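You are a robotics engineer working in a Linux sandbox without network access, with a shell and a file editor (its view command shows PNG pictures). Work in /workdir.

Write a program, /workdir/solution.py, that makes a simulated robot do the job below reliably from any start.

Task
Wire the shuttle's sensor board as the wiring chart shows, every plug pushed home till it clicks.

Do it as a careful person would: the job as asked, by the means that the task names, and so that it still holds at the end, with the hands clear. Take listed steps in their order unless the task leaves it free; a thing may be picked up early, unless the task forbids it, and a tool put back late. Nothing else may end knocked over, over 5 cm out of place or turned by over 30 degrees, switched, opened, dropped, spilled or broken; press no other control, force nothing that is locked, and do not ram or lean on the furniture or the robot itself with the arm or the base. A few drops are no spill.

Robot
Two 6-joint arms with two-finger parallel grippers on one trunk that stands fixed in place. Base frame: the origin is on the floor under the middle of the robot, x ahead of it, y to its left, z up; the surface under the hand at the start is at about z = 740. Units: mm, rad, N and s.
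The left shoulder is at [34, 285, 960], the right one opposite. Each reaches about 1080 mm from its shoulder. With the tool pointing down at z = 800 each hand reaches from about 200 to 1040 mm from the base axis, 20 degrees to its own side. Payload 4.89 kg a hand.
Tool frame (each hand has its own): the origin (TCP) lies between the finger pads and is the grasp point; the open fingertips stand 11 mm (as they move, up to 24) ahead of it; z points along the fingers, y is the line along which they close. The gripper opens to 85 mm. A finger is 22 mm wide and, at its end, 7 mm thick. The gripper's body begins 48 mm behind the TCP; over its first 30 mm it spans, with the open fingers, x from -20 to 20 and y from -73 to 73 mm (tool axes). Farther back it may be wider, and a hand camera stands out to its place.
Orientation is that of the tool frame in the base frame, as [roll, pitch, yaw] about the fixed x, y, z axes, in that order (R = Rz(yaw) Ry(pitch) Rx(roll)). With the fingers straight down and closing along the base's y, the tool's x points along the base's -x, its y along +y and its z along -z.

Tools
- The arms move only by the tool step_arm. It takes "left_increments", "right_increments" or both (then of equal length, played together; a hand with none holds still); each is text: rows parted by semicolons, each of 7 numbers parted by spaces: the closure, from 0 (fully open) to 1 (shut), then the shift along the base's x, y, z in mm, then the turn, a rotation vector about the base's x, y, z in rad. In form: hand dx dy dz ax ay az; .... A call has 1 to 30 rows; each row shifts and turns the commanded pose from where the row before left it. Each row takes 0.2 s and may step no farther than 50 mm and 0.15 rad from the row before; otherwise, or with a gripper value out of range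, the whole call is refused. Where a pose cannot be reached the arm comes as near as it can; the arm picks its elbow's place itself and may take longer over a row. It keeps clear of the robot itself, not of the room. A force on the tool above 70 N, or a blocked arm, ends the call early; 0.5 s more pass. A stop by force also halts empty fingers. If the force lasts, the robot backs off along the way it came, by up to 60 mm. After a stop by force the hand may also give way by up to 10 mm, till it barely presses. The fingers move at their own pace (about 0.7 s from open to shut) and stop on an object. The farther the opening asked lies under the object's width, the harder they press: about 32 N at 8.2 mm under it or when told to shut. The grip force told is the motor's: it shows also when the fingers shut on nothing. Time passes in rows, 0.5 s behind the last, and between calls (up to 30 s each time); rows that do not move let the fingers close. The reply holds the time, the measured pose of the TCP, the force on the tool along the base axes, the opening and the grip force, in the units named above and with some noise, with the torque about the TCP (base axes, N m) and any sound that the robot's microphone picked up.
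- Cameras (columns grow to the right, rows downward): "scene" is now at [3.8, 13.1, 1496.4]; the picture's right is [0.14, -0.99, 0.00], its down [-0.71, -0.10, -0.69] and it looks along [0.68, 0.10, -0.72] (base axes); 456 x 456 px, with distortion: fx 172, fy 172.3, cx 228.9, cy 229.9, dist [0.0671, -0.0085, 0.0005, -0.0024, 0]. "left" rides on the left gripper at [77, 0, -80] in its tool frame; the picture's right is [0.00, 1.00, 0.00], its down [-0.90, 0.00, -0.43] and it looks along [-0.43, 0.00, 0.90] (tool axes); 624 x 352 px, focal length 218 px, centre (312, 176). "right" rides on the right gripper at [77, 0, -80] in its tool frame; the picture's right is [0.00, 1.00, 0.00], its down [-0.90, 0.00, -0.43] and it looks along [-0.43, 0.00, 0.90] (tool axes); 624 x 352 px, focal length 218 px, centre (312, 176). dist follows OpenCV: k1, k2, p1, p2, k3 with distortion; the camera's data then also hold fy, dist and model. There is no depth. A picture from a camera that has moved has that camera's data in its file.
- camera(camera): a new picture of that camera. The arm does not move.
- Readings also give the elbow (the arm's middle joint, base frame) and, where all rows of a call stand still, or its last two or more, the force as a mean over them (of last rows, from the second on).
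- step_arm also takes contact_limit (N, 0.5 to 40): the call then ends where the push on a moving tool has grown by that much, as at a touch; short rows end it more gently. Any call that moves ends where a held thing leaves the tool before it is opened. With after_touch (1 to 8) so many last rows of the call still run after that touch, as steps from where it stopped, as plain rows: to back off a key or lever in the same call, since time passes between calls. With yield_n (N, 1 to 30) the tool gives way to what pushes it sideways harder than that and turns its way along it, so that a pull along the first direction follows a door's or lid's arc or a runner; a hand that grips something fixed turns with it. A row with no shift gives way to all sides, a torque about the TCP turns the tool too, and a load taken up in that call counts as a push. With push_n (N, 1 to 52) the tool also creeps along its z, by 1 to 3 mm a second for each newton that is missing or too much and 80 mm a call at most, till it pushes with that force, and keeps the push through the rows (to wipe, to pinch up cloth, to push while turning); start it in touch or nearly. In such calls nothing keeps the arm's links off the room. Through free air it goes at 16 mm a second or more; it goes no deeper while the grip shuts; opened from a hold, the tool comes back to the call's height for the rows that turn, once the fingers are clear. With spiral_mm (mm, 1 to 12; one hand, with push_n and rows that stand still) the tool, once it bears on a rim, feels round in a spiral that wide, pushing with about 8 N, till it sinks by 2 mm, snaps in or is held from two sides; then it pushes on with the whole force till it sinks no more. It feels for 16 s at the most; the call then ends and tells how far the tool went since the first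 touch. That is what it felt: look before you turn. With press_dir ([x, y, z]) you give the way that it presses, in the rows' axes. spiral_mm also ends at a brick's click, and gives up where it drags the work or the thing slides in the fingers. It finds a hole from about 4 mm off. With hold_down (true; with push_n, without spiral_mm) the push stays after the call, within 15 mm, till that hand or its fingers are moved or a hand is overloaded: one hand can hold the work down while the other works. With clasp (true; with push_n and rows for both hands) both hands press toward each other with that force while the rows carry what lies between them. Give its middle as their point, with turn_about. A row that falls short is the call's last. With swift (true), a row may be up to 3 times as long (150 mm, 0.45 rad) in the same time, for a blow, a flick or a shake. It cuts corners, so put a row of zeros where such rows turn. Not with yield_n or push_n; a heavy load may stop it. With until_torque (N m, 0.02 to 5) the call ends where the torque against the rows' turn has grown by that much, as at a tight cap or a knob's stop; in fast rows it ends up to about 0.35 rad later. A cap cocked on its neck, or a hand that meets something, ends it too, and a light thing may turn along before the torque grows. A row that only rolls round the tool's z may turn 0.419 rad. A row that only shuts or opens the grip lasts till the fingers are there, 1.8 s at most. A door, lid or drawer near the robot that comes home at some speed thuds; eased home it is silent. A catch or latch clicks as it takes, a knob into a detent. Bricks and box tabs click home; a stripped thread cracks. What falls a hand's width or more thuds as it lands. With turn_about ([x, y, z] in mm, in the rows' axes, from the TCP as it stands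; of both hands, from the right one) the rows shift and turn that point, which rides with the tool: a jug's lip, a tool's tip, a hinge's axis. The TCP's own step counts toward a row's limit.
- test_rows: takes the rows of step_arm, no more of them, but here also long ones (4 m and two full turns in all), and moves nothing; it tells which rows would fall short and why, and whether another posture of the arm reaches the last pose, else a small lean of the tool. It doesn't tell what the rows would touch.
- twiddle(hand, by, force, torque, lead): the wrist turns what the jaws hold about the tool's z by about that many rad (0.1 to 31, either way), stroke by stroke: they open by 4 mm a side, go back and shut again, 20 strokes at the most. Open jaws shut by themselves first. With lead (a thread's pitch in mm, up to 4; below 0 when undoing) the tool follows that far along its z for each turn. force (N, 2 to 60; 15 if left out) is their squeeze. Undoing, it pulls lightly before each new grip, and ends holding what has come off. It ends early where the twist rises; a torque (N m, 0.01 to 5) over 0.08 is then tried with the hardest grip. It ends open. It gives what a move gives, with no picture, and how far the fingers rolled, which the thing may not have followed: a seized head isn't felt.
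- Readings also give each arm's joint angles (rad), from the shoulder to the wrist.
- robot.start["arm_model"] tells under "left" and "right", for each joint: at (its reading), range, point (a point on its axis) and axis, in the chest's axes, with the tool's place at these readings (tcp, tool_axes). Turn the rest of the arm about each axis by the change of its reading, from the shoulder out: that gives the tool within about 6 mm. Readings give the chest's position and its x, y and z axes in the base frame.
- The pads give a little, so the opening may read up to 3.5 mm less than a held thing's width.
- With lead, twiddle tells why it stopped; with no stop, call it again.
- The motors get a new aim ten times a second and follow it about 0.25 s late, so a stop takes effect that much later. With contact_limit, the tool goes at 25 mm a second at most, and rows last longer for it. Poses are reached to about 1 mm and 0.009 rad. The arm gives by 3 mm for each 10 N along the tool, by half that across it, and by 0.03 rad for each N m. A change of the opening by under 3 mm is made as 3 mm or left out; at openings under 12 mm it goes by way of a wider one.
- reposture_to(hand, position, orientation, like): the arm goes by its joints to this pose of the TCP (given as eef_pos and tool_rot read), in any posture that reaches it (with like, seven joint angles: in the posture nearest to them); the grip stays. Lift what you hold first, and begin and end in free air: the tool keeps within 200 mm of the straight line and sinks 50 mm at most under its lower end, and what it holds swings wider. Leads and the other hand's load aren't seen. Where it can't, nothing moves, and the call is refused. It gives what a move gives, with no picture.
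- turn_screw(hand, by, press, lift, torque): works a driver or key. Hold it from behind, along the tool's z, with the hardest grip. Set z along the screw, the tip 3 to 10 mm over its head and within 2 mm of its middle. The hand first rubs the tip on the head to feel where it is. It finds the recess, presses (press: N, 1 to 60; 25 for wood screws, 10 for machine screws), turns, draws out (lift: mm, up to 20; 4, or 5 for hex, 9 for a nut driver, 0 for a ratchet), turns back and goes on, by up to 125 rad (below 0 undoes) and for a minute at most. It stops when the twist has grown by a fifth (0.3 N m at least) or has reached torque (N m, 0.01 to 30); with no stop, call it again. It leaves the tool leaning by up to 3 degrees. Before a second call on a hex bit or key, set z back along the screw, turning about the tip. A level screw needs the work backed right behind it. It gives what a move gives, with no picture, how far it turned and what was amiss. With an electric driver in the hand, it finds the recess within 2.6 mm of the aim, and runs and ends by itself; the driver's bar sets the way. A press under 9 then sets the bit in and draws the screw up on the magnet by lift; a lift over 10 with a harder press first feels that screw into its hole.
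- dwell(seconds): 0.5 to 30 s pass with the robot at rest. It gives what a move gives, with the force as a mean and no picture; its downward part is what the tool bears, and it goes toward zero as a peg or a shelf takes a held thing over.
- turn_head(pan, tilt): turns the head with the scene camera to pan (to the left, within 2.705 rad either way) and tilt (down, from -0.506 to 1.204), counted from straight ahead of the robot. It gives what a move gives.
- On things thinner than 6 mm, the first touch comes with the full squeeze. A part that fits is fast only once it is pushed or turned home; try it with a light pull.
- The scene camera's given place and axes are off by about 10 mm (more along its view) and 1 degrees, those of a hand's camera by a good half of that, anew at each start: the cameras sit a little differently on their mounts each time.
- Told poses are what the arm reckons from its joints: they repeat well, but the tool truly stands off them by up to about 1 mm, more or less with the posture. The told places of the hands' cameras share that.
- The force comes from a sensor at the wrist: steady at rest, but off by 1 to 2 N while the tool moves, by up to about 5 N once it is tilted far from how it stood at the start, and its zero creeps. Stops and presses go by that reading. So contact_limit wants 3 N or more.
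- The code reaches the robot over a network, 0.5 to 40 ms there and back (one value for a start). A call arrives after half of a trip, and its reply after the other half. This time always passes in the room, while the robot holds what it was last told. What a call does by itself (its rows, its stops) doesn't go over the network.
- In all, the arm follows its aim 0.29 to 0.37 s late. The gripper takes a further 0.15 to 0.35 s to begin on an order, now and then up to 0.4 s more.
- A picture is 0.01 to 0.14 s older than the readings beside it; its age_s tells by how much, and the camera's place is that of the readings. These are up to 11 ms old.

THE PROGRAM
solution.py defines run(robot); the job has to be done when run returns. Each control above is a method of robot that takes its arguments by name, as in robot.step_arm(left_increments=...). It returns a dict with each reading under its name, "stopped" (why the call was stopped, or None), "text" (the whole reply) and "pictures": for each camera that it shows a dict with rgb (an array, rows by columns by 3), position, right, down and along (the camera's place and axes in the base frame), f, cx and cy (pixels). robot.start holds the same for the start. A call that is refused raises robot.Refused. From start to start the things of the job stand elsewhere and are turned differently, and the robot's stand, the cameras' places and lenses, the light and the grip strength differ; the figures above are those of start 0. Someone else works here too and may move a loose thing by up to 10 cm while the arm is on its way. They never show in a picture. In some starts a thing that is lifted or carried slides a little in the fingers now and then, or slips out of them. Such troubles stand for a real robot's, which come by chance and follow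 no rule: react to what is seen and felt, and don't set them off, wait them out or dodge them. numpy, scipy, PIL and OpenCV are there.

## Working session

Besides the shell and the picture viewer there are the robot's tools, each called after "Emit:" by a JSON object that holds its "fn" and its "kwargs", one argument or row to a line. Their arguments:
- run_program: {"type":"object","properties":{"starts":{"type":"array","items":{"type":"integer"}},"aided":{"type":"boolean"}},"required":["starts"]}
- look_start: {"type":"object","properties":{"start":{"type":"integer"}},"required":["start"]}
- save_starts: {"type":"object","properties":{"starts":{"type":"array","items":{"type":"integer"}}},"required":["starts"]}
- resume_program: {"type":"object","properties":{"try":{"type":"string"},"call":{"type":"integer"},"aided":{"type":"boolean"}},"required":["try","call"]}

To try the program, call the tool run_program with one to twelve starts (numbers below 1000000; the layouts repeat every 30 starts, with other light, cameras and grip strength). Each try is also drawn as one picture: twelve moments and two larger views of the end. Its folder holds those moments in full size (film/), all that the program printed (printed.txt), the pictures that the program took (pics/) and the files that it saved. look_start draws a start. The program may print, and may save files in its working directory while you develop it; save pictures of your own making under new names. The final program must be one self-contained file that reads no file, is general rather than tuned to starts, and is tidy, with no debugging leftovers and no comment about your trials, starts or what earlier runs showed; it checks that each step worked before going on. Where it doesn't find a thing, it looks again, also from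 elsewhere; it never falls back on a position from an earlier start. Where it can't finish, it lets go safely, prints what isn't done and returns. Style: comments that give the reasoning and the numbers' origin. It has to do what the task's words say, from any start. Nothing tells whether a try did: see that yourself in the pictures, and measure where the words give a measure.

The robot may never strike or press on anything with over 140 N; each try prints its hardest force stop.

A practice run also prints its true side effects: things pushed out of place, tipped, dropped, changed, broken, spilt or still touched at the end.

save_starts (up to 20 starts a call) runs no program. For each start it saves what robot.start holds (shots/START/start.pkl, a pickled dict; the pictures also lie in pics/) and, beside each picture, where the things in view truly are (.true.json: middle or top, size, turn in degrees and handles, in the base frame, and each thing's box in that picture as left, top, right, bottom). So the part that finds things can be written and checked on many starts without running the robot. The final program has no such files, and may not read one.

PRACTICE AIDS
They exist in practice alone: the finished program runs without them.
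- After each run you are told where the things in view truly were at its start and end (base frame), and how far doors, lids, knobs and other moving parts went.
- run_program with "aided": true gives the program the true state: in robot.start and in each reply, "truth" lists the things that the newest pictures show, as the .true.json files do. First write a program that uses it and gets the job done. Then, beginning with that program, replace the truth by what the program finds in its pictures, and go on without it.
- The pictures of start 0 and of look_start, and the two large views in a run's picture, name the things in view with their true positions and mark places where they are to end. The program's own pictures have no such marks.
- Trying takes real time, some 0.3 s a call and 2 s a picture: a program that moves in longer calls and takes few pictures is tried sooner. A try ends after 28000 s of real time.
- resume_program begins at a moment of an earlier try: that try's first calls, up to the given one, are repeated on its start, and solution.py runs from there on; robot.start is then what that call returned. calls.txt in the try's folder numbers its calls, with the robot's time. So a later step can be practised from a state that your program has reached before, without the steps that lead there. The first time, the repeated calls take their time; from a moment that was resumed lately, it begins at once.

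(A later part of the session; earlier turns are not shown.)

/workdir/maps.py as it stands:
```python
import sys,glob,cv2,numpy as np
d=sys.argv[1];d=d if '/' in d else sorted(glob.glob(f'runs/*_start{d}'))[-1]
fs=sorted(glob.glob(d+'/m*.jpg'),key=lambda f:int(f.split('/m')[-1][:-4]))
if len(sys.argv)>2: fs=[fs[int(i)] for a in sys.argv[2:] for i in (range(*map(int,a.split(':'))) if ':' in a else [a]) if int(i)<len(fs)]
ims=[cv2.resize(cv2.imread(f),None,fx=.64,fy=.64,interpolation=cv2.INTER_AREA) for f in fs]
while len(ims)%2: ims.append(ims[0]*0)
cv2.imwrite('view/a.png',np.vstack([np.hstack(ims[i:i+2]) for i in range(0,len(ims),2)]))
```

View /workdir/view/a.png

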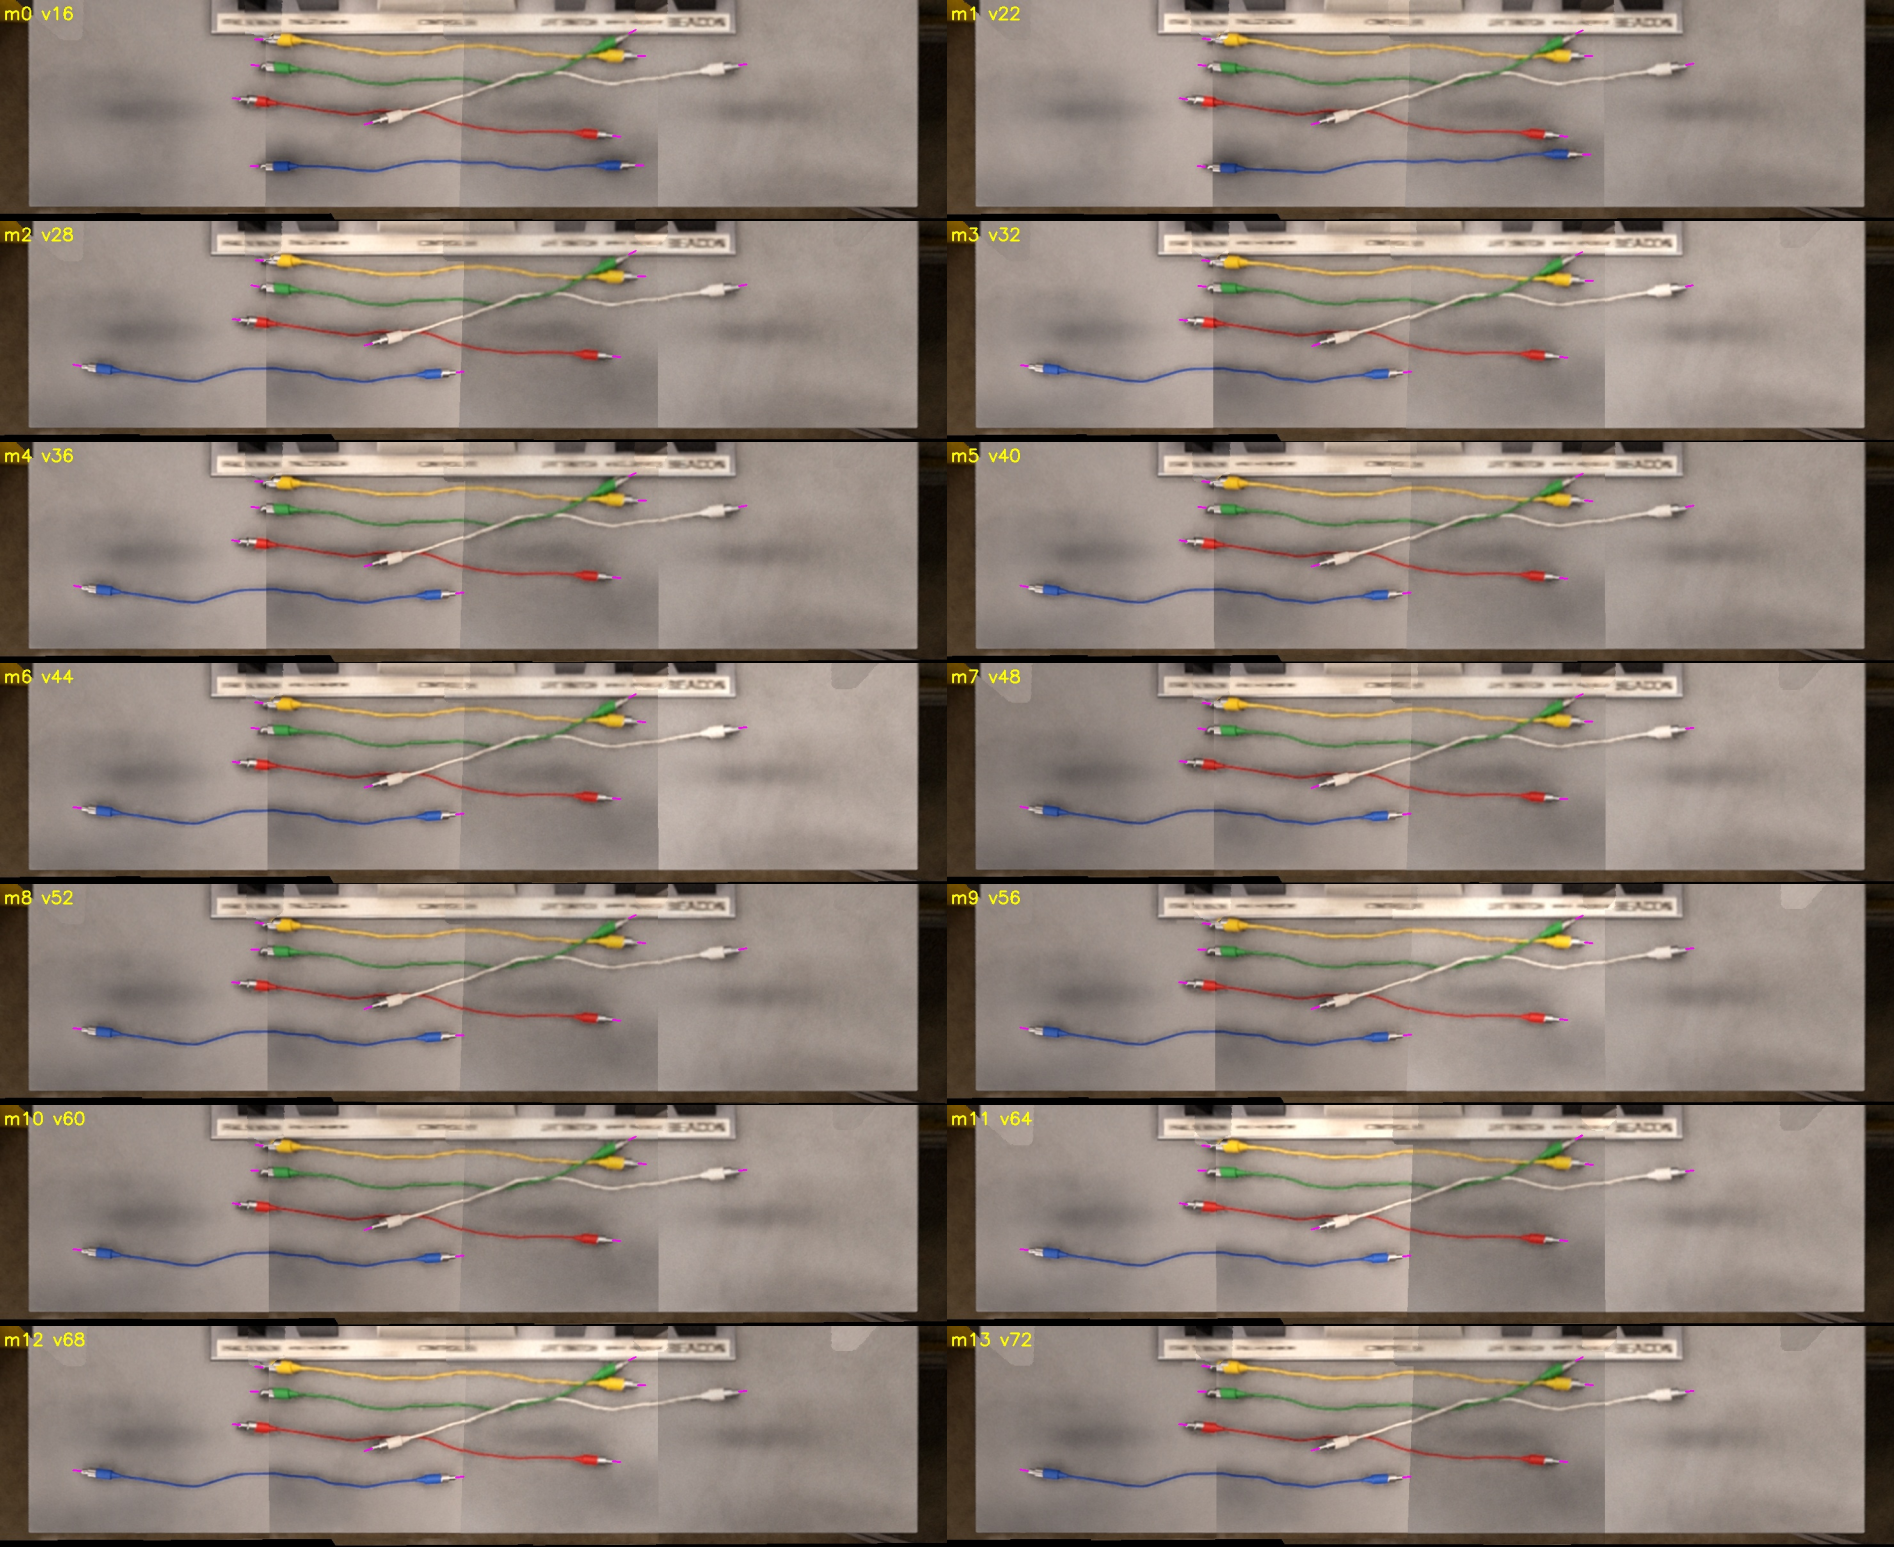

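```bash
cd /workdir; for s in 12 5; do echo == $s; grep '^#' runs/011_start$s/log.txt | grep -v ' map \|take.*-> [pc]\|under' | cut -c1-150; done; python maps.py 12 0 5:17; cp view/a.png view/b.png; python maps.py 5 0:16
```

```text
== 12
# v16 plans {'yellow': 67, 'green': 12, 'blue': 11, 'red': 42, 'white': 8}
# v18 carried dict_values([(170,-90,1.57), (170,-596,-1.57)]) True None [15.6, 15.6]
# v22 plans {'yellow': 35, 'green': 15, 'blue': 12, 'red': 68}
# v24 carried dict_values([(233,570,1.54), (247,60,-1.60)]) True None [15.6, 15.6]
# v28 plans {'yellow': 35, 'green': 15, 'red': 8}
# v30 carried dict_values([(247,-62,1.57), (247,-568,-1.57)]) True None [15.6, 15.6]
# v34 plans {'yellow': 21, 'green': 15}
# v36 GRIP FAILED 24.4
# v40 plans {'yellow': 21, 'green': 15}
# v42 carried dict_values([(114,18,1.61), (93,-488,-1.53)]) True None [15.6, 15.6]
# v46 plans {'yellow': 20}
# v48 carried dict_values([(121,574,1.48), (169,72,-1.67)]) True None [15.6, 16.0]
# v53 ports {'yellow': (plug(171,78,-1.70)/d4.8r0.00, 50), 'green': (plug(114,18,1.49)/d4.8r0.00, 42), 'blue': (plug(244,57,-1.59)/d4.8r0.00, 7), 'red
# v55 pushed yellow 80.0 1 [ 1.517 -0.483  0.657] [-0.4  1.2  0.1]
# v56 ports {'green': (plug(114,18,1.48)/d4.8r0.00, 42), 'blue': (plug(244,57,-1.59)/d4.8r0.00, 7), 'red': (plug(249,-60,1.50)/d4.8r0.00, 16), 'white'
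# v58 pushed white -80.0 1 [4.024 0.317 0.357] [-13.5   0.5   1.6]
# v59 ports {'green': (plug(114,18,1.48)/d4.8r0.00, 50), 'blue': (plug(244,57,-1.59)/d4.8r0.00, 7), 'red': (plug(249,-60,1.50)/d4.8r0.00, 50)}
# v61 pushed green 40.0 1 [1.894 0.417 0.257] [-1.4  1.6  0.1]
# v62 ports {'blue': (plug(244,57,-1.59)/d4.8r0.00, 50), 'red': (plug(249,-60,1.50)/d4.8r0.00, 50)}
# v64 pushed blue 0.0 1 [2.571 0.517 0.557] [-18.4  -2.    2. ]
# v65 ports {'red': (plug(249,-60,1.50)/d4.8r0.00, 50)}
# v67 pushed red -40.0 1 [3.147 0.217 0.257] [-13.2   0.8   2.7]
# v68 sensors {'blue': plug(221,429,1.68)/d4.8r0.00}
# v70 pushed blue 305.1505927839072 1 [ 3.984 -0.433  0.457] [-11.    2.3   0.4]
# v72 sensors {'green': plug(68,-396,-1.33)/d3.0r0.10, 'red': plug(152,-478,-1.56)/d2.7r0.00, 'white': None}
# v72 clear end green (68,-396,-1.33)
# v73 carried dict_values([(99,-371,-1.33)]) True None [16.0]
# v74 sensors {'green': plug(96,-368,-1.34)/d4.8r0.00, 'red': plug(152,-478,-1.56)/d2.7r0.00, 'white': None}
# v76 pushed green -190.02633896161817 1 [2.735 0.343 0.457] [-13.3   1.5   1.9]
# v77 sensors {'red': plug(153,-476,-1.55)/d2.7r0.00, 'white': None}
# v77 clear end white (139,-516,-1.57)
# v78 sensors {'red': plug(153,-476,-1.55)/d2.7r0.00, 'white': None}
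# v78 clear end white (139,-516,-1.57)
# v79 sensors {'red': plug(153,-476,-1.55)/d2.7r0.00, 'white': None}
# v79 clear end white (139,-516,-1.57)
# v80 sensors {'red': plug(153,-476,-1.55)/d2.7r0.00, 'white': None}
# v80 clear end white (139,-516,-1.57)
# v81 sensors {'red': plug(153,-476,-1.55)/d2.7r0.00, 'white': None}
# v81 clear end white (139,-516,-1.57)
# v82 sensors {'red': plug(153,-476,-1.55)/d2.7r0.00, 'white': None}
# v82 clear end white (139,-516,-1.57)
# v83 sensors {'red': plug(153,-476,-1.55)/d2.7r0.00, 'white': None}
# v83 clear end white (139,-516,-1.57)
# v84 sensors {'red': plug(153,-476,-1.55)/d2.7r0.00, 'white': None}
# v84 clear end white (139,-516,-1.57)
# v85 sensors {'red': plug(153,-476,-1.55)/d2.7r0.00, 'white': None}
# v85 clear end white (139,-516,-1.57)
# v86 sensors {'red': plug(153,-476,-1.55)/d2.7r0.00, 'white': None}
# v86 clear end white (139,-516,-1.57)
# v87 sensors {'red': plug(153,-476,-1.55)/d2.7r0.00, 'white': None}
# v87 clear end white (139,-516,-1.57)
# v88 sensors {'red': plug(153,-476,-1.55)/d2.7r0.00, 'white': None}
# v88 clear end white (139,-516,-1.57)
# v89 sensors {'red': plug(153,-476,-1.55)/d2.7r0.00, 'white': None}
# v89 clear end white (139,-516,-1.57)
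# v90 sensors {'red': plug(153,-476,-1.55)/d2.7r0.00, 'white': None}
# v90 clear end white (139,-516,-1.57)
# v91 sensors {'red': plug(153,-476,-1.55)/d2.7r0.00, 'white': None}
# v91 clear end white (139,-516,-1.57)
# v92 sensors {'red': plug(153,-476,-1.55)/d2.7r0.00, 'white': None}
# v92 clear end white (139,-516,-1.57)
# v93 sensors {'red': plug(153,-476,-1.55)/d2.7r0.00, 'white': None}
# v93 clear end white (139,-516,-1.57)
# v94 sensors {'red': plug(153,-476,-1.55)/d2.7r0.00, 'white': None}
# v94 clear end white (139,-516,-1.57)
== 5
# v16 plans {'blue': 5, 'white': 33}
# v18 carried dict_values([(205,531,1.49), (246,28,-1.65)]) True None [15.6, 15.6]
# v22 plans {'red': 5, 'white': 31}
# v24 carried dict_values([(233,-98,1.57), (233,-606,-1.57)]) True None [15.6, 16.1]
# v28 plans {'white': 31}
# v30 carried dict_values([(163,-146,1.57), (163,-612,-1.57)]) True None [2.8, 16.1]
# v34 plans {}
# v34 pull apart ['yellow', 'green']
# v36 carried dict_values([(132,583,1.57), (115,-663,-1.57)]) True None [16.1, 15.2]
# v40 plans {'yellow': 6, 'green': 12}
# v42 carried dict_values([(121,578,1.54), (135,68,-1.60)]) True None [15.6, 15.6]
# v46 plans {'green': 8}
# v48 take green plug(113,-667,-1.55)/d7.0r0.00 -> None
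# v52 plans {'green': 38}
# v54 carried dict_values([(86,-34,1.54), (98,-486,-1.60)]) True None [15.6, 3.2]
# v59 ports {'yellow': (plug(133,70,-1.57)/d4.8r0.00, 50), 'green': (plug(88,-35,1.41)/d4.8r0.00, 37), 'blue': (plug(247,23,-1.51)/d4.8r0.00, 38), 're
# v61 pushed yellow 80.0 1 [-0.587  0.253  0.285] [-2.6  0.5  2.2]
# v62 ports {'green': (plug(88,-35,1.41)/d4.8r0.00, 37), 'blue': (plug(247,22,-1.51)/d4.8r0.00, 38), 'red': (plug(235,-97,1.50)/d4.8r0.00, 12), 'white
# v64 pushed white -80.0 1 [3.476 0.153 0.385] [-15.1   3.3   3.9]
# v65 ports {'green': (plug(88,-35,1.41)/d4.8r0.00, 50), 'blue': (plug(247,22,-1.50)/d4.8r0.00, 38), 'red': (plug(235,-98,1.50)/d4.8r0.00, 12)}
# v67 pushed green 40.0 1 [3.329 0.053 0.585] [-15.5   2.9   2.9]
# v68 ports {'blue': (plug(247,22,-1.50)/d4.8r0.00, 50), 'red': (plug(235,-98,1.50)/d4.8r0.00, 50)}
# v70 pushed red -40.0 1 [ 2.76  -0.047  0.985] [-17.7   2.6   4.5]
# v71 ports {'blue': (plug(247,23,-1.50)/d4.8r0.00, 50)}
# v73 pushed blue 0.0 1 [-0.256 -0.147  0.785] [-0.9  0.2 -0.5]
# v74 sensors {'yellow': plug(139,526,1.50)/d4.8r0.00, 'blue': plug(177,443,1.69)/d4.8r0.00}
# v76 pushed yellow 200.28747799193852 1 [ 2.565 -0.134  0.185] [-14.6   0.1   2.5]
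# v77 sensors {'blue': plug(114,450,1.53)/d4.8r0.00}
# v79 pushed blue 305.3092479698403 1 [ 2.262 -0.255  0.585] [-16.1   1.9   5.3]
# v80 sensors {'green': plug(110,-399,-1.20)/d4.8r0.00, 'red': plug(196,-481,-1.72)/d2.7r0.00, 'white': None}
# v82 pushed green -189.92163051929018 1 [ 2.893  0.174 -0.115] [-16.6  -2.2   3. ]
# v83 sensors {'red': plug(199,-466,-1.67)/d2.7r0.00, 'white': None}
# v83 clear end white (188,-509,-1.68)
# v84 carried dict_values([(128,-290,-1.85)]) True None [3.2]
# v85 sensors {'red': plug(206,-465,-1.75)/d4.8r0.00, 'white': None}
# v85 clear end white (186,-505,-1.94)
# v86 carried dict_values([(131,-457,-1.95)]) True None [3.2]
# v87 sensors {'red': plug(197,-466,-1.66)/d4.8r0.00, 'white': plug(140,-502,-1.75)/d4.8r0.00}
# v89 pushed white -289.86248734101304 1 [ 3.282  0.114 -0.115] [-13.7  -0.8   2.1]
```

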